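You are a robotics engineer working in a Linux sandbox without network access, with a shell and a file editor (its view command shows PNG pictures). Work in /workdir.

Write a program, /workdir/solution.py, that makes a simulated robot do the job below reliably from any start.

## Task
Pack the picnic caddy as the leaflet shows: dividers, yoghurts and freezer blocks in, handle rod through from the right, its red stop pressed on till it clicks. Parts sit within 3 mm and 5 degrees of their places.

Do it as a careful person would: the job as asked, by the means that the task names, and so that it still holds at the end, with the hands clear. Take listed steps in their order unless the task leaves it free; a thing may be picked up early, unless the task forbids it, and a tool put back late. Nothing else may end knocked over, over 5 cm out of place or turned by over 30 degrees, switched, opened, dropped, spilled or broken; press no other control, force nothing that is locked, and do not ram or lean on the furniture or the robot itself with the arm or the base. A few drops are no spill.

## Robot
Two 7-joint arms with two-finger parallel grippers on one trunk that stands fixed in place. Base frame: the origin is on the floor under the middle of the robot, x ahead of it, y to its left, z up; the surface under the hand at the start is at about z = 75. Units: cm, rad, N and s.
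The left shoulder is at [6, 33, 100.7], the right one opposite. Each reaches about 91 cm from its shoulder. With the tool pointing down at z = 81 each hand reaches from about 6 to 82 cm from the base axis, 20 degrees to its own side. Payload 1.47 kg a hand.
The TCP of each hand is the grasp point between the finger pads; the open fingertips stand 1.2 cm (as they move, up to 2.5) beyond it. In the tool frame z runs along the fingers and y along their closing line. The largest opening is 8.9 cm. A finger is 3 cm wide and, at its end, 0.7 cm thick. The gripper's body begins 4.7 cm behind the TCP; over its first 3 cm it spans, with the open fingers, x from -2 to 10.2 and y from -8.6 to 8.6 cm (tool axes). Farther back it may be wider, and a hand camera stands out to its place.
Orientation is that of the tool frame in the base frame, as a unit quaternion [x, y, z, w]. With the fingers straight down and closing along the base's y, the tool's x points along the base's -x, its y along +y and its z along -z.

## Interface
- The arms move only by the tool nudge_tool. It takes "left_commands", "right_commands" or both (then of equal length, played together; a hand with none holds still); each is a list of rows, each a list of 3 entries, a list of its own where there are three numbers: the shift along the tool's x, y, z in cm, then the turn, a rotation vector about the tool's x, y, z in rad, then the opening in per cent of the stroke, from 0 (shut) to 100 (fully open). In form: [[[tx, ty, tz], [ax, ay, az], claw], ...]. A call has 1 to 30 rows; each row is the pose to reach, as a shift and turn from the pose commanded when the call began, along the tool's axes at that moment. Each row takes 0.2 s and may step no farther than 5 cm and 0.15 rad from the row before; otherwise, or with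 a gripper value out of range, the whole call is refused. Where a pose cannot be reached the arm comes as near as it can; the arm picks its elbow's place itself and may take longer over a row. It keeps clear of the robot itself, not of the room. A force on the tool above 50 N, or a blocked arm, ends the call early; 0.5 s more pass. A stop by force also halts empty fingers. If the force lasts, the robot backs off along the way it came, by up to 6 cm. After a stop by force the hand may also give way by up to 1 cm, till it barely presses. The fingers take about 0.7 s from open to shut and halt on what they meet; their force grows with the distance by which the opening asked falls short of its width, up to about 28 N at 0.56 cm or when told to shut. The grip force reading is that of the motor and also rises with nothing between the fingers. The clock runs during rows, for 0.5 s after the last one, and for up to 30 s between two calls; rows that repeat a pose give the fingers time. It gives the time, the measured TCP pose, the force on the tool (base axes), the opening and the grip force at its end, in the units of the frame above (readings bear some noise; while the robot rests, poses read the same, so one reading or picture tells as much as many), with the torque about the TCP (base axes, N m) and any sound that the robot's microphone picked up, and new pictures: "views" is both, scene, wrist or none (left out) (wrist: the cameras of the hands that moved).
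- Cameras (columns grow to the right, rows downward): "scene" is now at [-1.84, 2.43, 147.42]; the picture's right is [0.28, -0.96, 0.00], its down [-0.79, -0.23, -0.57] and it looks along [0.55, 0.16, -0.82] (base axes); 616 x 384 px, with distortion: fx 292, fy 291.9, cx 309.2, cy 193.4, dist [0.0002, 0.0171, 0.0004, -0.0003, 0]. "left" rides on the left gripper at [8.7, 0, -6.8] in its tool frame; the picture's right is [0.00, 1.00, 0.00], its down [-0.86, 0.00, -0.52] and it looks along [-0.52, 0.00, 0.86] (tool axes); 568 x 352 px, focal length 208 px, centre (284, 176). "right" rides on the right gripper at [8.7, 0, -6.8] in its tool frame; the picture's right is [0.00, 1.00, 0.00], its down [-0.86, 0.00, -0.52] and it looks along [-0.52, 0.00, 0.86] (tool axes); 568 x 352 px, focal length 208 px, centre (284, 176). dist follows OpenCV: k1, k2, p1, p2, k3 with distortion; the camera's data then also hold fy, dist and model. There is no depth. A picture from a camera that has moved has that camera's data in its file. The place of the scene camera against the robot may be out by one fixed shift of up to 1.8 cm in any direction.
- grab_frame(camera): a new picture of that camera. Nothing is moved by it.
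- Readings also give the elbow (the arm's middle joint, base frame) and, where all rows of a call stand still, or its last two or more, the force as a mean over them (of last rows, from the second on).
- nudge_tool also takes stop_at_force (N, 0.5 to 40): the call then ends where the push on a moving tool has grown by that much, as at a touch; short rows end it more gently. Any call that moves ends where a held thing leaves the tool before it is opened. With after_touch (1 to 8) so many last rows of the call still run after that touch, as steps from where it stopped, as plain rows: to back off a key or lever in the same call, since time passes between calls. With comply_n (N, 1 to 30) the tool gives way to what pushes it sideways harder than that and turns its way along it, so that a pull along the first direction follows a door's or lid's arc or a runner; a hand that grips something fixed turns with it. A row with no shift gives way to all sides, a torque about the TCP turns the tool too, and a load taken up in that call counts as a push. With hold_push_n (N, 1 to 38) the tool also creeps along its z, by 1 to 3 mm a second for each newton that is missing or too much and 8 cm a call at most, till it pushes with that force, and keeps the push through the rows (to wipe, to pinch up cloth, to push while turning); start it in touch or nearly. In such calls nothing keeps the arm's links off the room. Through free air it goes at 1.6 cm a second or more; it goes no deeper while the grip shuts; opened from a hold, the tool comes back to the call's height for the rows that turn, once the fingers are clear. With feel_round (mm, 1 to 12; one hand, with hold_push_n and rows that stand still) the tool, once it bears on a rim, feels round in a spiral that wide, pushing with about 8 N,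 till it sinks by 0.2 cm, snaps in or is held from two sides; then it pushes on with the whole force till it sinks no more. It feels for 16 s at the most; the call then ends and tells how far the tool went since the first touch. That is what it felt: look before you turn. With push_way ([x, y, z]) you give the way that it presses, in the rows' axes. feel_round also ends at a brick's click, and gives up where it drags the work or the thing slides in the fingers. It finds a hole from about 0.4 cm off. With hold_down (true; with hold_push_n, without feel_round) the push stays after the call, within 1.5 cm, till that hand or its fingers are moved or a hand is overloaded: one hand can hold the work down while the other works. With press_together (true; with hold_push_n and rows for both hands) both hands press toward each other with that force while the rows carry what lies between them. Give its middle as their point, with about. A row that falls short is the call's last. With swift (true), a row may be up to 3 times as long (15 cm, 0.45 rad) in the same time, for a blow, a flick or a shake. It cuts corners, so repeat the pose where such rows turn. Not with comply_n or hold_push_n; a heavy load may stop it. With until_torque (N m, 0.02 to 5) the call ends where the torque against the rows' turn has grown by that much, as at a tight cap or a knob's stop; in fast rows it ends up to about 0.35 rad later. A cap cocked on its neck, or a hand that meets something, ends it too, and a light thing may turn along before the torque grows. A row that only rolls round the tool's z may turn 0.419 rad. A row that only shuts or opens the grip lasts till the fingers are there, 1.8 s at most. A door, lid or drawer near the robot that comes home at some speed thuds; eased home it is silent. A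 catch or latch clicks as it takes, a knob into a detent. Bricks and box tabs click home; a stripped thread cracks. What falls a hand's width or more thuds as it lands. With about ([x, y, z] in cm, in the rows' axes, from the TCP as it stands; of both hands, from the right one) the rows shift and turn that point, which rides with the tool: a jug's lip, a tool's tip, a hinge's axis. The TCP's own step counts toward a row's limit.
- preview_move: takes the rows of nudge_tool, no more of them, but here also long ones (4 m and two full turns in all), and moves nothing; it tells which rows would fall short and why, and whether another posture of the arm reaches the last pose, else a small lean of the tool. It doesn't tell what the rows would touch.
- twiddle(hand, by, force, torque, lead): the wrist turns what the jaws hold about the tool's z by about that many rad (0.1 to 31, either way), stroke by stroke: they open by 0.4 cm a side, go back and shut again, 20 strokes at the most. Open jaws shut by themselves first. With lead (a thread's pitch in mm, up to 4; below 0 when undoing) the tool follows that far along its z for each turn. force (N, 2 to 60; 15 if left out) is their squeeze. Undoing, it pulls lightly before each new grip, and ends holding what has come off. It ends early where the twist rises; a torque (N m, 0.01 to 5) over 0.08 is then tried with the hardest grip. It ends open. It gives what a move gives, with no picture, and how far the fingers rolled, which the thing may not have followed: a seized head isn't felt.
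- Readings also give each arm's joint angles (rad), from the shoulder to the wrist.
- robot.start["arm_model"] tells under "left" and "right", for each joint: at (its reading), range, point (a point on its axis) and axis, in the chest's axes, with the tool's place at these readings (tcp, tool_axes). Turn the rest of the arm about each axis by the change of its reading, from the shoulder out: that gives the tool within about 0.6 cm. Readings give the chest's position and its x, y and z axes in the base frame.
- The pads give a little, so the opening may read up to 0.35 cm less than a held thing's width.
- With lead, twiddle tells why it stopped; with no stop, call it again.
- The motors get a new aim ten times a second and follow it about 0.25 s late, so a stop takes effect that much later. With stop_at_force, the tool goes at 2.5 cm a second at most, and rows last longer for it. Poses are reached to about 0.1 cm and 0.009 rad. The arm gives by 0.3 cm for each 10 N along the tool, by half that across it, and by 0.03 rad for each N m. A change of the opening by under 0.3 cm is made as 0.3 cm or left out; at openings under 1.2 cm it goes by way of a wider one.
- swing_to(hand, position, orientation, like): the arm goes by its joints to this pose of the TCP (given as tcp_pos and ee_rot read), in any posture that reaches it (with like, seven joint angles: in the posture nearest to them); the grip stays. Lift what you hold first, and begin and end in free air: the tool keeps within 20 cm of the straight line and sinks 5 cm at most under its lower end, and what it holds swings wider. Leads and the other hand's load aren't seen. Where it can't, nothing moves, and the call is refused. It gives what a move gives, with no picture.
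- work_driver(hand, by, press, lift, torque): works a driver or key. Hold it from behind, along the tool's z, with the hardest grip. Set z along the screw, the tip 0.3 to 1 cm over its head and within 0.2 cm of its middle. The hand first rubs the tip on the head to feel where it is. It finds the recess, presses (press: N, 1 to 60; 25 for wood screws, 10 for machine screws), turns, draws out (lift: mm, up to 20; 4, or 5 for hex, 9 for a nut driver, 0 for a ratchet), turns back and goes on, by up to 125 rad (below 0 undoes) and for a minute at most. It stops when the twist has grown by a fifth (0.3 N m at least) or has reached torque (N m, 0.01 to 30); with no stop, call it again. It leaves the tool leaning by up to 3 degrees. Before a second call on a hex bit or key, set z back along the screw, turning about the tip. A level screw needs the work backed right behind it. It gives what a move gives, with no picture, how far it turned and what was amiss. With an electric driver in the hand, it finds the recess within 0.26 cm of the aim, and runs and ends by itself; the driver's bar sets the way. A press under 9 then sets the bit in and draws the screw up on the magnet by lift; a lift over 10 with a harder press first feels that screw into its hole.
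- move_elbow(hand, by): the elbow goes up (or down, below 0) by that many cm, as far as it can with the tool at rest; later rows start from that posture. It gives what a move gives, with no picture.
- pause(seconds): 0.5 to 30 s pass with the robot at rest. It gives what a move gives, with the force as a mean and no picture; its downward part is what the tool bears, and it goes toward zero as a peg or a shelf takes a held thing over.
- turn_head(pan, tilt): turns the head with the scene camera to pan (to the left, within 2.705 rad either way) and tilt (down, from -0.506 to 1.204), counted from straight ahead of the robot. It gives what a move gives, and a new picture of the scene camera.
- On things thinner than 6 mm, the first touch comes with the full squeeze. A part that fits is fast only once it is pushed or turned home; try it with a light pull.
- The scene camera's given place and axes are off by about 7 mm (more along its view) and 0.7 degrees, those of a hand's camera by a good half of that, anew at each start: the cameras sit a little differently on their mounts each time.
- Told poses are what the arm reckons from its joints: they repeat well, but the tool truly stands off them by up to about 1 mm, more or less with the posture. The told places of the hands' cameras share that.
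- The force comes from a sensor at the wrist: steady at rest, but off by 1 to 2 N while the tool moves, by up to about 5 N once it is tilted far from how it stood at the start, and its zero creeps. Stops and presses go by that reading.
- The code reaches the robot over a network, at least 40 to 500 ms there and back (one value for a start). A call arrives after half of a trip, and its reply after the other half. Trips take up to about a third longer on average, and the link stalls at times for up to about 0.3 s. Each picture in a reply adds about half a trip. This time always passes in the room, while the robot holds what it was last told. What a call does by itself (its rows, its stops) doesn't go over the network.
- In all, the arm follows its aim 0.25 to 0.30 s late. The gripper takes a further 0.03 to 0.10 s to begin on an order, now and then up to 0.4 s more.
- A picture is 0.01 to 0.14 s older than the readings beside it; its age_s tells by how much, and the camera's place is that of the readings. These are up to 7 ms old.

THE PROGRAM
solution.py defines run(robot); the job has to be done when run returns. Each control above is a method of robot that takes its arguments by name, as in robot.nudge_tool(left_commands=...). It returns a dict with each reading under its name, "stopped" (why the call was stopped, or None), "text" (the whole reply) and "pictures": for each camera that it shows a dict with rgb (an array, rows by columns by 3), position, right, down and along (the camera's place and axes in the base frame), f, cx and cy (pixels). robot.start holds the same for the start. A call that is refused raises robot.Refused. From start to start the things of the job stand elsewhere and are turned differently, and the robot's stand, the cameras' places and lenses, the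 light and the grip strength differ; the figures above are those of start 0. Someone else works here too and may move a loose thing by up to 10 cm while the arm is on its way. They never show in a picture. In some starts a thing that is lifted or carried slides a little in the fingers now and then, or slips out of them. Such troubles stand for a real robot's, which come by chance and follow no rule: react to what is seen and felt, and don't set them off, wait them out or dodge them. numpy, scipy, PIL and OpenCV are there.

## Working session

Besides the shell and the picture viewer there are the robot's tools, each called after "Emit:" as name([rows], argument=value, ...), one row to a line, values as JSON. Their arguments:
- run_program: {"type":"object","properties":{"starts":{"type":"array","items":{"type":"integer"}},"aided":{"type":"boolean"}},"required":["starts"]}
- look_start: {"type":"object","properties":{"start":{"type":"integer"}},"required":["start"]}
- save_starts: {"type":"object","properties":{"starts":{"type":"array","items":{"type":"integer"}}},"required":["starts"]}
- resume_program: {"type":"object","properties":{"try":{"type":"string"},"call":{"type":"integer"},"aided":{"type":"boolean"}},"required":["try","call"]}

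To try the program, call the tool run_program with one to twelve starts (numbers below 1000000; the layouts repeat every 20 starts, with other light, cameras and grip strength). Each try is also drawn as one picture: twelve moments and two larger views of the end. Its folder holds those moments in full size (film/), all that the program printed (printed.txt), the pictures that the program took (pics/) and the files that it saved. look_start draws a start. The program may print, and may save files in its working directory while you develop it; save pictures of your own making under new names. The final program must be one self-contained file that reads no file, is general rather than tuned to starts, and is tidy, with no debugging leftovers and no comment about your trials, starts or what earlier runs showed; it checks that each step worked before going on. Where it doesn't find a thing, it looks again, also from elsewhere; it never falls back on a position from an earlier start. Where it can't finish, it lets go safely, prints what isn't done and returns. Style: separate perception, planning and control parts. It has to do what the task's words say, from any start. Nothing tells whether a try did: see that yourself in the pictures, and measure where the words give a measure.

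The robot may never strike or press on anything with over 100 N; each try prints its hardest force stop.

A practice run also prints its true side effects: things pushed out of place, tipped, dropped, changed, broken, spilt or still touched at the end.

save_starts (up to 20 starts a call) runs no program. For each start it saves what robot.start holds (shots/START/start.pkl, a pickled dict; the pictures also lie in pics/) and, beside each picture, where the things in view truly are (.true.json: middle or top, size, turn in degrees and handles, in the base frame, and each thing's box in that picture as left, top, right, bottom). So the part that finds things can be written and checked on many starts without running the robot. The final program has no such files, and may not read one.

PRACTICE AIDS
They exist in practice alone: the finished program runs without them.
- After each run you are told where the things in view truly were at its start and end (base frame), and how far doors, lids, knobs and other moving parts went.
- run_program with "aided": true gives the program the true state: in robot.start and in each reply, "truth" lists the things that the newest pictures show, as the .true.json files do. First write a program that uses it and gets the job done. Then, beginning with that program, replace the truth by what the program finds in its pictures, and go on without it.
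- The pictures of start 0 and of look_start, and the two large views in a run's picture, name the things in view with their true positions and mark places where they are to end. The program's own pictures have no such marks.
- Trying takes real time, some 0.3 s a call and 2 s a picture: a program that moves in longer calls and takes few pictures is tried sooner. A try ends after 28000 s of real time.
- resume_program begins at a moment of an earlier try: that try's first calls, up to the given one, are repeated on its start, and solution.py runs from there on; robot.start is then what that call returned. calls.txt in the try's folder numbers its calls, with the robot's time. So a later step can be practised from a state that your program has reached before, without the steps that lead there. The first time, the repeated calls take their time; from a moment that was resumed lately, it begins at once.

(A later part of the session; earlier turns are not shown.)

```bash
cd /workdir && cat src/d_table.py src/e_plan.py
```

```text
# ======================================================================================
# Perception: the state of the table
# ======================================================================================

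REACHABLE = ((22, -70), (72, 70))
HELD = spreads(0.15, 0.1, 0.15, 0.6, 1.5, 0.6)
SEATED = spreads(0.04, 0.04, 0.02, 0.2, 0.2, 0.3)
LEAST_SUPPORT, AMPLE_SUPPORT = 0.55, 0.92


def label_score(views, frame, bodies):
    """How much the front wall of a caddy at this pose looks like the label; 0.2 where it isn't seen."""
    points = apply(frame, box(np.linspace(-3.5, 3.5, 8), (-CADDY_HALF_WIDTH - 0.1,), np.linspace(2.3, 3.8, 4)))
    total, weight = 0.2 * 0.05, 0.05
    for view in views:
        pixels, inside = view.project(points)
        toward = view.camera[:3, 3] - points
        area = np.maximum(0, unit(toward) @ -frame[:3, 1] - 0.15) * 30 ** 2 / (toward ** 2).sum(1)
        area *= inside & ~hidden(view, points, bodies)
        total += np.mean(area * sample(likeness(view, 'label'), pixels[None])[0])
        weight += np.mean(area)
    return total / weight


def misfit(kind, frame, place):
    """How far a pose is off a part's place, in units of the 3 mm and 5 degrees that are allowed."""
    offset = inverse(place) @ frame
    angle = angle_between(offset[:3, 2], Z)
    if 'divider' in kind or kind == 'freezer block':
        angle = np.hypot(angle, wrap(yaw_of(offset), 180 if 'divider' in kind else 90))
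    return float(max(np.linalg.norm(offset[:3, 3]) / 0.3, angle / 5))


class Table:
    """What the pictures have shown of the two trays, the caddy and the parts."""

    def __init__(self):
        self.mounts = {hand: Mount(spreads(0.4, 0.4, 0.5, 0.6, 0.6, 0.6)) for hand in HANDS}
        self.mounts['scene'] = Mount(spreads(1.2, 1.2, 1.2, 0.8, 0.8, 0.8))
        self.trays, self.caddy, self.parts = [], None, []
        self.clues = []

    @property
    def bodies(self):
        return [*self.trays, *filter(None, [self.caddy]), *self.parts]

    @property
    def frame(self):
        """On the table midway between the trays, with x toward the right one and y to the back."""
        left, right = (tray.pose[:3, 3] for tray in self.trays)
        return flat(*(left + right)[:2] / 2, TABLE_TOP, np.degrees(np.arctan2(*(right - left)[1::-1])))

    @property
    def half_gap(self):
        return gap(*(tray.pose for tray in self.trays))[0] / 2 - SHAPES['tray'].high[0]

    def area(self, beyond, front, back):
        """Corners of the area that reaches so far beyond the trays' inner edges, and around their middles."""
        half = self.half_gap + beyond
        corners = apply(self.frame, box((-half, half), (-front, back), (0,)))[:, :2]
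        return corners.min(0), corners.max(0)

    def obstacles(self, *apart_from):
        """The resting bodies, and the room kept for the leaflet and whatever else stands at the back."""
        return [body for body in self.bodies if body not in apart_from and not holder(body)] + [Body('backdrop', self.frame)]

    def of_kind(self, kind):
        return [part for part in self.parts if part.kind == kind]

    def missing(self):
        return [kind for kind, count in COUNTS.items() if len(self.of_kind(kind)) < count]

    def held_by(self, hand):
        return next((body for body in self.bodies if body.carrier == hand), None)

    def seated(self, kind, place, limit):
        """The part of a kind that sits at a place in the caddy, within a limit of misfit."""
        return next((part for part in self.of_kind(kind)
                     if part.carrier is self.caddy and misfit(kind, part.pose, place) < limit), None)

    def spare(self, kind):
        """The parts of a kind that are neither held nor in one of their places."""
        placed = [self.seated(kind, place, 4) for other, place in DIVIDERS + ITEMS if other == kind]
        return [part for part in self.of_kind(kind) if part not in placed and not holder(part)]

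    def rest(self, part, frame):
        """Note that a part rests at a pose in the base frame; in the caddy it moves with that."""
        local = inverse(self.caddy.pose) @ frame
        reach = CADDY_HALF_LENGTH + ROD_END * (local[2, 3] > 12)
        inside = part is not self.caddy and (np.abs(local[:2, 3]) < [reach, CADDY_HALF_WIDTH]).all()
        part.pose, part.carrier = (local, self.caddy) if inside else (frame, None)

    def forget(self, part, tools):
        self.parts.remove(part)
        self.clues.append(part.at(tools)[:3, 3])

    def sketch(self, views):
        """Roughly place the trays, and the caddy between them."""
        frames = [frame for _, frame in candidates('tray', views, REACHABLE, [], False, 6)]
        frames = frames[:1] + [frame for frame in frames if gap(frame, frames[0])[0] > 40][:1]
        if len(frames) < 2:
            raise Trouble('the two trays were not found')
        self.trays = [Body('tray', pose(frame[:3, 3], frame @ turn(Z, 180 * (frame[1, 0] > 0))))
                      for frame in sorted(frames, key=lambda frame: -frame[1, 3])]
        self.caddy = Body('caddy', self.spot_caddy(views))

    def spot_caddy(self, views):
        others = [part for part in self.parts if part.carrier is not self.caddy]
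        found = candidates('caddy', views, self.area(0, 8, 17), others, False, 1)
        if not found:
            raise Trouble('the caddy was not found')
        return found[0][1]

    def calibrate(self, views, scene):
        """From views all round: find everything, and with it how each camera sits on its mount."""
        mounts = [self.mounts[hand] for hand in HANDS]
        self.parts = []
        self.sketch(views + [scene])
        fit(views, {body: RESTING for body in self.bodies}, [], mounts, (12, 8, 6, 4, 3, 2))
        self.add_missing(views)
        fit(views, {body: RESTING if stands(body) else PROPPED for body in [self.caddy, *self.parts]},
            self.trays, mounts, (4, 3, 2, 1.5))
        if self.caddy.support < LEAST_SUPPORT:
            raise Trouble('the caddy was not seen clearly')
        fit([scene], {body: SEATED for body in self.bodies}, [], [scene.mount], (12, 8, 5, 3, 2))
        self.caddy.pose = max((self.caddy.pose, self.caddy.pose @ turn(Z, 180)),
                              key=lambda frame: label_score(views + [scene], frame, self.bodies))

    def add_missing(self, views, fallen=False):
        for kind in self.missing():
            count = COUNTS[kind] - len(self.of_kind(kind))
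            for part in find(kind, views, self.area(37, 13, 17), self.bodies, count, fallen):
                self.parts.append(part)
                self.rest(part, self.squared(part))

    def squared(self, part):
        """The pose of a standing yoghurt or block, with the yaw that is nearest to the trays'."""
        if part.kind not in dict(ITEMS) or not stands(part):
            return part.pose
        off = yaw_of(part.pose) - yaw_of(self.trays[1].pose)
        return part.pose @ turn(Z, wrap(off, 90) - off if part.kind == 'freezer block' else -off)

    def confirm(self, views, *bodies):
        """Follow bodies that are about where they were thought to be; gives those that aren't."""
        free = {body: play(body) for body in bodies}
        if self.caddy in bodies:
            free = {**{part: SEATED for part in self.parts if part.carrier is self.caddy}, **free}
        before = {body: body.pose for body in free}
        fit(views, free, self.bodies, reaches=(4, 3, 2, 1.5))
        for body in bodies:
            if body.shown and body.support < AMPLE_SUPPORT:
                self.try_around(views, body, before[body])
        astray = [body for body in bodies if body.support < LEAST_SUPPORT]
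        for body in free:
            if body in astray or body not in bodies:
                body.pose = before[body]
        return astray

    def try_around(self, views, body, origin):
        """Fit a body anew from the likeliest poses near one, and keep a fit that is clearly better."""
        others = [other for other in self.bodies if other is not body]
        fits = [(body.support + 0.05, body.pose, body.support)]
        body.pose = origin
        for body.pose in scan(views, body, others):
            fit(views, {body: play(body)}, others, reaches=(4, 3, 2, 1.5))
            fits.append((body.support * body.shown, body.pose, body.support))
        _, body.pose, body.support = max(fits, key=lambda option: option[0])
        body.shown = True

    def track(self, views, *bodies):
        for body in self.confirm(views, *bodies):
            raise Trouble(f'the {body.kind} is not where it was')

    def review(self, views):
        """Check all that the views show: follow the caddy wherever it went, forget parts that are gone."""
        if self.confirm(views, self.caddy) and self.caddy.shown:
            frame = self.spot_caddy(views)
            self.caddy.pose = min((frame, frame @ turn(Z, 180)), key=lambda option: gap(option, self.caddy.pose)[1])
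            self.confirm(views, self.caddy)
        fixed = [self.seated(kind, place, 1) for kind, place in DIVIDERS]
        resting = [part for part in self.parts if not holder(part) and part not in fixed]
        for part in self.confirm(views, *resting):
            if part.shown:
                self.forget(part, None)


def play(body):
    """How far a body may be from where it is thought to be."""
    return HELD if body.carrier in HANDS else RESTING


# ======================================================================================
# Planning: reach, clearance and paths
# ======================================================================================

SHOULDERS = {'left': np.array([6, 33, 100.7]), 'right': np.array([6, -33, 100.7])}
SIDES = {'left': 1, 'right': -1}
OTHER = {'left': 'right', 'right': 'left'}
UPPER_ARM, FOREARM, FOREARM_BEND, WRIST_OFFSET, WRIST_LENGTH = 29.8, 35.1, 0.222, 7.6, 24.7
TOOL_DOWN = pose(matrix=np.diag([-1.0, 1, -1]))


def pointing(position, yaw, pitch=0.0):
    """A tool pose that points down; its camera looks toward yaw, raised by pitch."""
    return shift(*position) @ turn(Z, yaw) @ turn(Y, -pitch) @ TOOL_DOWN


def lean_and_yaw(tool):
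    lean = unit(np.cross(-Z, tool[:3, 2])) * np.radians(angle_between(-Z, tool[:3, 2]))
    return lean, yaw_of(rotation(-lean) @ (tool @ TOOL_DOWN)[:3, :3])


def posture(hand, tool):
    """The wrist, the elbow and the last joint's angle, with the elbow on top."""
    along, shoulder = tool[:3, 2], SHOULDERS[hand]
    wrist = flange = tool[:3, 3] - WRIST_LENGTH * along - shoulder
    for _ in range(4):
        stretch, normal = np.linalg.norm(wrist), unit(np.cross(Z, wrist))
        cosine = (stretch ** 2 + FOREARM ** 2 - UPPER_ARM ** 2) / (2 * stretch * FOREARM)
        from_elbow = rotation(normal * np.arccos(np.clip(cosine, -1, 1))) @ unit(wrist)
        hinge = np.cross(rotation(normal * FOREARM_BEND) @ from_elbow, along)
        hinge = unit(np.sign(hinge @ normal) * hinge + 0.3 * (normal - (normal @ along) * along))
        wrist = flange - WRIST_OFFSET * np.cross(along, hinge)
    roll = SIDES[hand] * np.degrees(np.arctan2(hinge @ tool[:3, 0], -hinge @ tool[:3, 1]))
    return shoulder + wrist, shoulder + wrist - FOREARM * from_elbow, float(roll)


def strain(hand, tool):
    """0 where the arm holds this pose with ease, 1 at the limit of what it should be asked."""
    wrist, _, roll = posture(hand, tool)
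    stretch = np.linalg.norm(wrist - SHOULDERS[hand])
    return max(0.0, (stretch - 58) / 5.3, (26 - stretch) / 10, (abs(roll) - 125) / 35)


def bearing(hand, spot):
    return float(np.degrees(np.arctan2(*(np.asarray(spot) - SHOULDERS[hand])[1::-1])))


def within_reach(hand, tool):
    """The pose, drawn in toward the shoulder as far as the arm needs."""
    inward = unit((SHOULDERS[hand] - tool[:3, 3]) * [1, 1, 0])
    options = [moved(tool, way * inward) for way in range(0, 40, 2)]
    return next((option for option in options if strain(hand, option) < 0.75), tool)


def limbs(hand, tool, opening, elbow=None):
    """Balls, as rows of x, y, z and radius, that enclose a gripper and its forearm."""
    wrist, planned_elbow, _ = posture(hand, tool)
    elbow = planned_elbow if elbow is None else elbow
    balls = [(8.5, 0, -7.7, 2.9), (4.5, 0, -10, 2), (-1, 0, -10, 5), (0, 0, -17, 5), (0, 0, -WRIST_LENGTH, 5.5)]
    for side in (-1, 1):
        balls += [(0, side * (opening / 2 + 0.3), 0.5, 2.2), (0, side * (2.6 + 0.33 * opening), -5.5, 3.2)]
    balls = np.array(balls)
    balls[:, :3] = apply(tool, balls[:, :3])
    return np.vstack([balls, np.c_[np.linspace(wrist, elbow, 6), np.full(6, 6.0)]])


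def gap_between(balls, others):
    distances = np.linalg.norm(balls[:, None, :3] - others[:, :3], axis=2)
    return float((distances - balls[:, 3:] - others[:, 3]).min())


def extent(hand, tools, opening, bodies):
    """Points in the tool frame of a gripper and of whatever it holds."""
    held = [apply(inverse(tools[hand]) @ body.at(tools), body.shape.skeleton)
            for body in bodies if holder(body) == hand]
    return np.vstack([gripper_shape(round(opening, 1)).skeleton, *held])


def clearance(shape, frame, obstacles, limit=1.5):
    """The gap between a shape at a pose and some resting bodies, counted up to a limit."""
    least = limit
    for body in obstacles:
        relative = inverse(body.at()) @ frame
        for a, b, transform in ((shape, body.shape, relative), (body.shape, shape, inverse(relative))):
            points = apply(transform, a.skeleton)
            points = points[((points > b.low - limit) & (points < b.high + limit)).all(1)]
            if len(points):
                least = min(least, float(b.depth(points).min()))
    return least


def room_for(tool, opening, obstacles, rises=(0, 1.5, 3.5, 6)):
    """The gripper's least gap from the obstacles and the table, on its way down to a pose."""
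    shape = gripper_shape(round(opening, 1))
    above_table = apply(tool, shape.skeleton)[:, 2].min() - TABLE_TOP
    return min(above_table + 0.3, *(clearance(shape, moved(tool, rise * Z), obstacles) for rise in rises))


class Skyline:
    """The height that a hand and its load have to keep over each spot of the table."""

    CELL, CORNER, SIZE = 0.5, np.array([-20.0, -110.0]), (280, 440)
    SIDEWAYS, ABOVE = 2.0, 1.3
    LEAST = TABLE_TOP + 10.3  # a yoghurt may have been put anywhere

    def __init__(self, table):
        solids = [apply(body.at(), corners) for body in table.obstacles() for corners in body.shape.corners]
        heights = np.zeros(self.SIZE, 'f4')
        for corners in sorted(solids, key=lambda corners: corners[:, 2].max()):
            outline = cv2.convexHull(self.cells(corners)[:, ::-1].astype(np.int32))
            cv2.fillConvexPoly(heights, outline, float(corners[:, 2].max()))
        width = 2 * round(self.SIDEWAYS / self.CELL) + 1
        disc = cv2.getStructuringElement(cv2.MORPH_ELLIPSE, (width, width))
        self.heights = np.maximum(cv2.dilate(heights, disc), self.LEAST) + self.ABOVE

    def cells(self, points):
        cells = np.round((np.asarray(points)[..., :2] - self.CORNER) / self.CELL).astype(int)
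        return np.clip(cells, 0, np.array(self.SIZE) - 1)

    def lack(self, points):
        """By how much the points would have to rise to be clear."""
        return float((self.heights[tuple(self.cells(points).T)] - points[:, 2]).max())


def line(start, goal, step, turning=None):
    """Poses from one to another; turning is roughly the change of yaw, if it isn't the least."""
    (lean0, yaw0), (lean1, yaw1) = lean_and_yaw(start), lean_and_yaw(goal)
    sweep = wrap(yaw1 - yaw0) if turning is None else turning + wrap(yaw1 - yaw0 - turning)
    way = goal[:3, 3] - start[:3, 3]
    count = max(np.linalg.norm(way) / step, (np.radians(abs(sweep)) + np.linalg.norm(lean1 - lean0)) / 0.135)
    return [pose(start[:3, 3] + t * way, rotation(lean0 + t * (lean1 - lean0))) @ turn(Z, yaw0 + t * sweep) @ TOOL_DOWN
            for t in np.linspace(0, 1, max(1, int(np.ceil(count))) + 1)[1:]]


def flight(start, goal, turning, points, skyline, bulge, step=4.0):
    """Poses from start to goal: straight up, across above the skyline, and straight down.

    The way across is bent by the bulge.
    """
    across = [start] + line(start, goal, 2.0, turning)
    across = [moved(frame, bulge * np.sin(phase)) for frame, phase in zip(across, np.linspace(0, np.pi, len(across)))]
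    heights = np.array([frame[2, 3] + max(0.0, skyline.lack(apply(frame, points))) for frame in across])
    for _ in heights:
        heights[1:-1] = np.maximum(heights[1:-1], np.maximum(heights[2:], heights[:-2]) - 2.0)
    heights = np.minimum(np.maximum.accumulate(heights), np.maximum.accumulate(heights[::-1])[::-1])
    across = [moved(frame, (height - frame[2, 3]) * Z) for frame, height in zip(across, heights)]
    corners = [across[0], across[0], *across[1:], across[-1], goal]
    poses = [start]
    for corner in corners:
        poses += line(poses[-1], corner, step)
    return thinned(poses, step)


def thinned(poses, step):
    """Drop poses that the rows can skip; a repeated pose stays, as a rest at a corner."""
    result = [poses[0]]
    for here, after in zip(poses[1:], poses[2:]):
        distance, angle = gap(result[-1], after)
        if distance > step + 0.2 or angle > 7.8 or min(gap(here, after)[0], gap(here, result[-1])[0]) < 1e-6:
            result.append(here)
    return result[1:] + [poses[-1]]


def outlooks(eye, target):
    """Tool poses, each with a cost, whose camera sits near the eye and has the target below the fingers."""
    ahead = np.array([-np.sin(0.42), 0, np.cos(0.42)])
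    for swing, stretch, rise in product((0, 12, -12), (1, 1.25, 0.8), (0, 5)):
        sight = apply(turn(Z, swing), target - eye) * stretch - rise * Z
        for twist in (0, 20, -20, 40, -40, 60, -60):
            tool = pointing((0, 0, 0), np.degrees(np.arctan2(sight[1], sight[0])) + twist,
                            angle_between(-Z, sight) - np.degrees(0.42))
            aim = tool[:3, :3] @ ahead
            tool = turn(unit(np.cross(aim, sight)), max(0.0, angle_between(aim, sight) - 15)) @ tool
            cost = abs(twist) / 100 + abs(swing) / 60 + abs(stretch - 1) + rise / 25
            yield cost, moved(tool, target - sight - apply(tool, CAMERA_PLACE))
```

```bash
cd /workdir && cat src/e_ways.py src/f_arms.py src/g_pilot.py
```

```text
# ======================================================================================
# Planning: grips
# ======================================================================================

Way = namedtuple('Way', 'hand part grip opening')
TOO_HARD = 4.0
LEAST_OPENING = 1.25


def grips(kind):
    """Tool poses in the frame of a standing part that take it from above, each with a cost."""
    reach = fingertip(WIDTHS[kind])
    if 'divider' in kind:
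        return [(0, pointing((x, 0, DIVIDER_HEIGHT / 2 - 1.9 + reach), yaw))
                for x in ((0,) if kind == 'short divider' else (-2.84, 2.84)) for yaw in (0, 180)]
    if kind == 'freezer block':
        return [(cost, pointing((0, 0, height + reach), yaw))
                for cost, height in ((0, 2.0), (0.3, 2.7)) for yaw in range(0, 360, 90)]
    return [(cost + abs(offset) / 3, pointing((0, 0, height + reach), yaw) @ shift(offset))
            for cost, height in ((0, 3.3), (0.3, 3.8)) for offset in (0, -0.6, 0.6) for yaw in range(0, 360, 10)]


def rod_grip(along, yaw):
    return turn(Y, -90) @ pointing((along, 0, fingertip(WIDTHS['rod']) - 1.2), yaw)


STOP_GRIP = pointing((0.74, 0, 2.4), 0, -45)


def release_opening(kind):
    return max(LEAST_OPENING, WIDTHS[kind] + 0.45)


def effort(hand, tool, rise):
    """The cost of reaching a pose and the one that far above it; the other arm's side costs extra."""
    most = max(strain(hand, tool), strain(hand, moved(tool, rise * Z)))
    return most + TOO_HARD * (most > 1) + max(0.0, -SIDES[hand] * tool[1, 3] - 10) / 40


def tightness(room):
    return 2 * max(0.0, 0.6 - room) + 2 * TOO_HARD * (room < 0)


def approach(table, part, grip):
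    """The cost of the room round a grip, and the opening to come down with."""
    options = []
    for cost, margin in ((0, 1.7), (0.3, 1.0), (0.6, 0.6)):
        opening = max(LEAST_OPENING, WIDTHS[part.kind] + margin)
        options.append((cost + tightness(room_for(part.at() @ grip, opening, table.obstacles(part))), opening))
        if options[-1][0] < cost + 0.3:
            break
    return min(options)


def delivery_effort(table, hand, end):
    """The cost of reaching a pose at the caddy; it is best seen with the camera over the caddy's middle."""
    outward = unit((end[:3, 3] - table.caddy.pose[:3, 3]) * [1, 1, 0]) @ end[:3, 0]
    return effort(hand, end, 12) + 0.1 * (1 + outward)


def plan_pick(table, parts, targets):
    """The cost of the best way to take one of the parts to one of the target poses, and that way."""
    kind, options = parts[0].kind, []
    for hand in HANDS:
        for cost, grip in grips(kind):
            picks = sorted((effort(hand, part.at() @ grip, 10), index) for index, part in enumerate(parts))
            options += [(cost + delivery_effort(table, hand, target @ grip), picks, hand, grip, target) for target in targets]
    least, best = np.inf, None
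    for cost, picks, hand, grip, target in sorted(options, key=lambda option: option[0] + option[1][0][0]):
        if cost + picks[0][0] >= least:
            break
        cost += tightness(room_for(target @ grip, release_opening(kind), table.obstacles(*parts)))
        for pick, index in picks:
            if cost + pick < least:
                more, opening = approach(table, parts[index], grip)
                if cost + pick + more < least:
                    least, best = cost + pick + more, Way(hand, parts[index], grip, opening)
    return least, best


def easiest(table, hand, part, options):
    """The cost of the best of several grips on a part, and the way to take it so."""
    ways = []
    for grip in sorted(options, key=lambda grip: effort(hand, part.at() @ grip, 12))[:8]:
        cost, opening = approach(table, part, grip)
        ways.append((cost + effort(hand, part.at() @ grip, 12), Way(hand, part, grip, opening)))
    return min(ways, key=lambda way: way[0])


def equivalents(kind, place):
    """The poses in which a part is put in its place."""
    return [place @ turn(Z, yaw) for yaw in ((0, 180) if 'divider' in kind else (0,))]


def probing(kind):
    """Slight changes of a divider's aim, the least first: along it, and across it at either end."""
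    offsets = sorted(product((0, -0.07, 0.07), repeat=3), key=lambda o: 1.2 * abs(o[0]) + max(map(abs, o[1:])) + abs(o[1] - o[2]) / 2)
    return [flat(along, (a + b) / 2, 0, np.degrees((b - a) / (2 * SHAPES[kind].high[0]))) for along, a, b in offsets]


def halfway_spots(table, part):
    """Poses for a standing part on the bare table between the trays, where both hands reach it."""
    span = table.half_gap - 4
    spots = [table.frame @ shift(x, y, -part.shape.low[2]) for y in (-8, -3, 2) for x in np.linspace(-span, span, 7)]
    return [spot for spot in spots if clearance(part.shape, spot, table.obstacles(part), 3.0) > 2.2
            and all(any(effort(hand, spot @ grip, 10) < 0.5 for _, grip in grips(part.kind)[:36]) for hand in HANDS)]


def square_place(table):
    """Where the caddy is best worked on: label to the robot, clear of the trays, and near where it is."""
    here = (inverse(table.frame) @ table.caddy.pose)[:2, 3]
    slack = max(0.0, table.half_gap - CADDY_HALF_LENGTH - 2.5)
    way = np.array([np.clip(here[0], -slack, slack), here[1] - 3.5 * (here[1] > 7)]) - here
    return table.frame @ shift(*(here + way * min(1, 4.3 / max(np.linalg.norm(way), 1e-6))))


def stands_square(table):
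    here = inverse(table.frame) @ table.caddy.pose
    return abs(yaw_of(here)) < 6 and here[1, 3] < 11.5 and abs(here[0, 3]) < table.half_gap - CADDY_HALF_LENGTH


def plan_turn(table, goal, lift):
    """The best way to carry the caddy by a wall to a pose, and its poses on the way."""
    caddy, obstacles = table.caddy, table.obstacles(table.caddy, *table.trays)
    here, there = (inverse(table.frame) @ frame for frame in (caddy.pose, goal))
    least = wrap(yaw_of(there) - yaw_of(here))
    options = []
    for sweep in (least, least - np.sign(least) * 360):
        pivot = np.array([0, min(there[1, 3], 6.0)]) if abs(sweep) > 25 else there[:2, 3]
        stations = np.vstack([np.linspace([*here[:2, 3], 0], [*pivot, 0], 5),
                              np.linspace([*pivot, 0], [*pivot, sweep], 2 + int(abs(sweep) / 5)),
                              np.linspace([*pivot, sweep], [*there[:2, 3], sweep], 5)])
        poses = [table.frame @ flat(x, y, lift, yaw_of(here) + yaw) for x, y, yaw in stations]
        cost = abs(sweep) / 360 + tightness(min(clearance(caddy.shape, frame, obstacles) for frame in poses[::2]))
        for hand in HANDS:
            for wall in (FRONT, BACK):
                for yaw in (0, 180):
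                    grip = pointing((0, wall * (CADDY_HALF_WIDTH - WIDTHS['caddy'] / 2), WALL_TOP - 0.3), yaw)
                    options.append((cost + max(effort(hand, frame @ grip, 12) for frame in poses[::2]),
                                    Way(hand, caddy, grip, 3.0), poses))
    return min(options, key=lambda option: option[0])


# ======================================================================================
# Control: the arms
# ======================================================================================

class Arms:
    """Moves the hands to poses in the base frame and keeps the latest readings."""

    def __init__(self, robot):
        self.robot, self.state = robot, robot.start
        self.asked = self.openings
        self.clicked = False

    @property
    def tools(self):
        return {hand: pose(self.state[f'{hand}_tcp_pos'], Rotation.from_quat(self.state[f'{hand}_ee_rot']).as_matrix())
                for hand in HANDS}

    @property
    def openings(self):
        return {hand: float(self.state[f'{hand}_opening']) for hand in HANDS}

    @property
    def elbows(self):
        return {hand: np.array(self.state[f'{hand}_elbow'], float) for hand in HANDS}

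    def note(self, reply):
        self.state = reply
        self.clicked |= any(word in str(reply.get('heard')) for word in ('snap', 'click'))
        return reply['stopped']

    def rows(self, hand, steps):
        claw = float(np.clip(100 * self.asked[hand] / FULL_OPENING, 0, 100))
        return {f'{hand}_commands': [[step[:3, 3].tolist(), rotvec(step).tolist(), claw] for step in steps]}

    def send(self, hand, steps, **options):
        """One call, with poses relative to the commanded one; tells why it was stopped, if so."""
        return self.note(self.robot.nudge_tool(**self.rows(hand, steps), **options))

    def advance_both(self, way):
        """Shift both hands by this much along their own x axes, away from their cameras."""
        steps = [shift(x=-part) for part in np.linspace(0, way, 4 + int(abs(way) / 0.3))[1:]]
        return self.note(self.robot.nudge_tool(**self.rows('left', steps), **self.rows('right', steps)))

    def follow(self, hand, poses, **options):
        origin = self.tools[hand]
        poses = line(origin, poses[0], 4.5)[:-1] + poses
        while poses:
            count = 1
            while count < min(30, len(poses)) and gap(origin, poses[count])[1] < 165:
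                count += 1
            stopped = self.send(hand, [inverse(origin) @ frame for frame in poses[:count]], **options)
            if stopped:
                return stopped
            origin, poses = poses[count - 1], poses[count:]
        return None

    def go(self, hand, goal, step=2.0):
        """Move in a straight line through free air."""
        self.arrive(hand, goal, self.follow(hand, line(self.tools[hand], goal, step) + [goal]))

    def arrive(self, hand, goal, stopped):
        distance, angle = gap(self.tools[hand], goal)
        if stopped or distance > 1.0 or angle > 4:
            raise Trouble(f'the {hand} hand fell short by {distance:.1f} cm ({stopped or "out of reach"})')

    def feel(self, hand, goal, force, step=0.15):
        """Move in a straight line till the push has grown by the force; tells whether it did."""
        held = self.holds(hand)
        stopped = self.follow(hand, line(self.tools[hand], goal, step), stop_at_force=force)
        if held and not self.holds(hand) or stopped and 'force' not in stopped:
            raise Trouble(f'the {hand} hand was stopped ({stopped})')
        return bool(stopped)

    def holds(self, hand):
        return self.openings[hand] - self.asked[hand] > 0.12

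    def grip(self, hand, opening):
        """Ask for an opening; gives the one that the fingers came to."""
        self.asked[hand] = opening
        self.send(hand, [np.eye(4)] * 2)
        return self.openings[hand]

    def force(self, hand):
        return np.array(self.state[f'{hand}_wrist_force'], float)

    def turning(self, hand, goal):
        """Roughly the change of yaw toward a pose that keeps the last joint within its range."""
        return SIDES[hand] * (posture(hand, goal)[2] - np.degrees(self.state[f'{hand}_joint angles'][6]))

    def limbs(self, hand):
        return limbs(hand, self.tools[hand], self.openings[hand], self.elbows[hand])

    def raise_elbow(self, hand):
        """Turning the hand swings the elbow out; bring it back on top, away from the room."""
        wanted, elbow = posture(hand, self.tools[hand])[1], self.elbows[hand]
        if np.linalg.norm(elbow - wanted) > 10 and elbow[2] < wanted[2] - 1:
            self.note(self.robot.move_elbow(hand=hand, by=float(wanted[2] - elbow[2] + 1)))

    def travel(self, hand, poses):
        """Follow a long path through free air, minding the elbow on the way."""
        goal = poses[-1]
        while poses:
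            start = self.tools[hand]
            count = next((i for i, frame in enumerate(poses[:-6]) if gap(start, frame)[1] > 95), len(poses))
            self.arrive(hand, goal if count == len(poses) else poses[count - 1], self.follow(hand, poses[:count]))
            self.raise_elbow(hand)
            poses = poses[count:]


# ======================================================================================
# Control: moving over the table, looking and handling
# ======================================================================================

class Pilot(Arms):
    """Moves the hands and what they hold over the table, and keeps the table's state up to date."""

    def __init__(self, robot, table):
        super().__init__(robot)
        self.table = table

    def view(self, camera, pictures):
        return View(camera, pictures[camera], self.table.mounts[camera], self.tools, self.openings, self.elbows)

    def look(self, *cameras):
        return [self.view(camera, self.robot.grab_frame(camera=camera)['pictures']) for camera in cameras]

    def extent(self, hand):
        return extent(hand, self.tools, self.openings[hand], self.table.bodies)

    def above(self, hand, goal):
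        """The lowest pose over a goal that is clear of everything."""
        return moved(goal, max(0.0, Skyline(self.table).lack(apply(goal, self.extent(hand)))) * Z)

    def rise(self, hand):
        goal = self.above(hand, self.tools[hand])
        if gap(goal, self.tools[hand])[0] > 0.3:
            self.go(hand, goal)

    def nearness(self, hand, tool):
        """The cost of a pose for how little room it leaves the other arm."""
        return max(0.0, 5 - gap_between(limbs(hand, tool, self.openings[hand]), self.limbs(OTHER[hand]))) / 3

    def crowded(self, hand, poses):
        """Whether a path would bring the arm too near the other one."""
        gaps = [gap_between(limbs(hand, frame, self.openings[hand]), self.limbs(OTHER[hand]))
                for frame in [self.tools[hand], *poses]]
        return min(gaps) < min(0.5, gaps[0] - 0.3)

    def route(self, hand, goal):
        """The straightest path to a pose that keeps clear of the other arm, if there is any."""
        start, skyline = self.tools[hand], Skyline(self.table)
        away = unit(((start + goal) / 2 - self.tools[OTHER[hand]])[:3, 3] * [1, 1, 0])
        bulges = (0, 5, 10) if self.table.held_by(OTHER[hand]) else (0,)
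        paths = (flight(start, goal, self.turning(hand, goal), self.extent(hand), skyline, bulge * away) for bulge in bulges)
        return next((poses for poses in paths if not self.crowded(hand, poses)), None)

    def fly(self, hand, goal, make_way=True):
        """Go to a pose over the top of everything; the other hand makes way if it is free."""
        poses = self.route(hand, goal)
        for aside in (0, 9, 18):
            if not poses and make_way and not self.table.held_by(OTHER[hand]):
                self.park(OTHER[hand], aside, False)
                poses = self.route(hand, goal)
        if not poses:
            raise Trouble('the arms are in each other\'s way')
        self.travel(hand, poses)
        self.check_hold(hand)

    def park(self, hand, aside=0, make_way=True):
        """Bring a hand up and out to its own side, or by so much farther."""
        x, y, _ = self.table.trays[HANDS.index(hand)].pose[:3, 3]
        spot = np.array([np.clip(x, 40, 48), SIDES[hand] * max(abs(y) + 8, 35 + aside), TABLE_TOP + 29])
        if ((spot - self.tools[hand][:3, 3]) * [0, SIDES[hand], 1]).max() > 3:
            self.fly(hand, pointing(spot, bearing(hand, spot) + SIDES[hand] * 120), make_way)

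    def watch(self, hand, eye, target):
        """Bring a hand's camera to an eye point and aim it at a target, both in the caddy's frame."""
        options = outlooks(*apply(self.table.caddy.pose, [eye, target]))
        tool = min(options, key=lambda option: option[0] + effort(hand, option[1], 0) + self.nearness(hand, option[1]))[1]
        if gap(self.tools[hand], tool)[0] > 1.5:
            self.fly(hand, tool)

    def circle(self, hand, first, last):
        """Four views in four directions, from over a line of spots."""
        stations = list(zip((50, 140, 230, 310), (12, 0, 12, 0), np.linspace(first, last, 4)))
        views = []
        for roll, pitch, (x, y, _) in stations[::1 if self.state[f'{hand}_joint angles'][6] < 0 else -1]:
            spot = (max(x, 42), y, TABLE_TOP + 24)
            tool = within_reach(hand, pointing(spot, bearing(hand, spot) + SIDES[hand] * roll, pitch))
            self.fly(hand, self.above(hand, tool))
            views += self.look(hand)
        return views

    def check_hold(self, hand):
        part = self.table.held_by(hand)
        if part and not self.holds(hand):
            raise Trouble(f'the {part.kind} slipped out of the {hand} hand')

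    def close_on(self, way):
        """With the hand open over a part: go down round it and grip it."""
        hand, part, grip, opening = way
        goal, width = part.at(self.tools) @ grip, WIDTHS[part.kind]
        self.go(hand, moved(goal, 2.5 * Z))
        if self.feel(hand, goal, 7, 0.4):
            raise Trouble(f'the fingers met something on their way to the {part.kind}')
        if not width - 0.35 < self.grip(hand, width - 0.33 if 'yoghurt' in part.kind else 0) < width + 0.3 or not self.holds(hand):
            self.grip(hand, opening)
            raise Trouble(f'the {part.kind} is not between the fingers')
        frame = inverse(self.tools[hand]) @ part.at(self.tools)
        part.pose, part.carrier = moved(frame, -(frame @ grip)[1, 3] * Y), hand

    def pick(self, way, lift=2.5):
        hand, part, grip, opening = way
        self.rise(hand)
        self.grip(hand, opening)
        self.fly(hand, moved(part.at() @ grip, 3.5 * Z))
        self.table.track(self.look(hand), *filter(None, [part.carrier, part]))
        part.origin = part.at()
        self.close_on(way)
        self.go(hand, moved(self.tools[hand], lift * Z), 0.8)
        self.check_hold(hand)

    def take_over(self, part, hand, grip):
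        """Take a part that the other hand holds; that one lets go and rises."""
        giver, opening = part.carrier, WIDTHS[part.kind] + 1.9
        self.grip(hand, opening)
        self.fly(hand, moved(part.at(self.tools) @ grip, 3.0 * Z))
        self.table.track(self.look(*HANDS), part)
        self.close_on(Way(hand, part, grip, opening))
        self.grip(giver, opening)
        self.go(giver, moved(self.tools[giver], 4 * Z))

    def let_go(self, part, opening=None, away=3.5 * Z):
        hand = part.carrier
        self.table.rest(part, part.at(self.tools))
        self.grip(hand, opening or release_opening(part.kind))
        self.go(hand, moved(self.tools[hand], away), 1.0)

    def holding(self, part, place):
        """The tool pose that has a held part at a pose in the caddy's frame."""
        return self.table.caddy.pose @ place @ inverse(part.pose)

    def located(self, part):
        return inverse(self.table.caddy.pose) @ part.at(self.tools)

    def align(self, part, place, across, tolerance, tries):
        """Bring a held part to a pose in the caddy's frame by eye, minding two of the caddy's axes."""
        corners = box(*zip(part.shape.low, part.shape.high))
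        for _ in range(tries):
            self.table.track(self.look(*HANDS), self.table.caddy, part)
            error = np.abs(apply(self.located(part), corners) - apply(place, corners))
            if error[:, across].max() < tolerance and error.max() < 0.3:
                return
            self.go(part.carrier, self.holding(part, place), 1.0)

    def set_down(self, part, frame):
        """Lower a held part onto whatever bears it at a pose in the base frame."""
        hand, goal = part.carrier, frame @ inverse(part.pose)
        self.go(hand, moved(goal, (self.tools[hand][2, 3] - goal[2, 3]) * Z), 1.0)
        early = self.tools[hand][2, 3] > goal[2, 3] + 1.3 and self.feel(hand, moved(goal, 1.0 * Z), 5, 0.5)
        if not early:
            self.feel(hand, moved(goal, -1.0 * Z), 4, 0.12)
        if self.tools[hand][2, 3] - goal[2, 3] > 2.0:
            raise Trouble(f'the {part.kind} met something on its way down')
        part.pose = inverse(self.tools[hand]) @ frame
```

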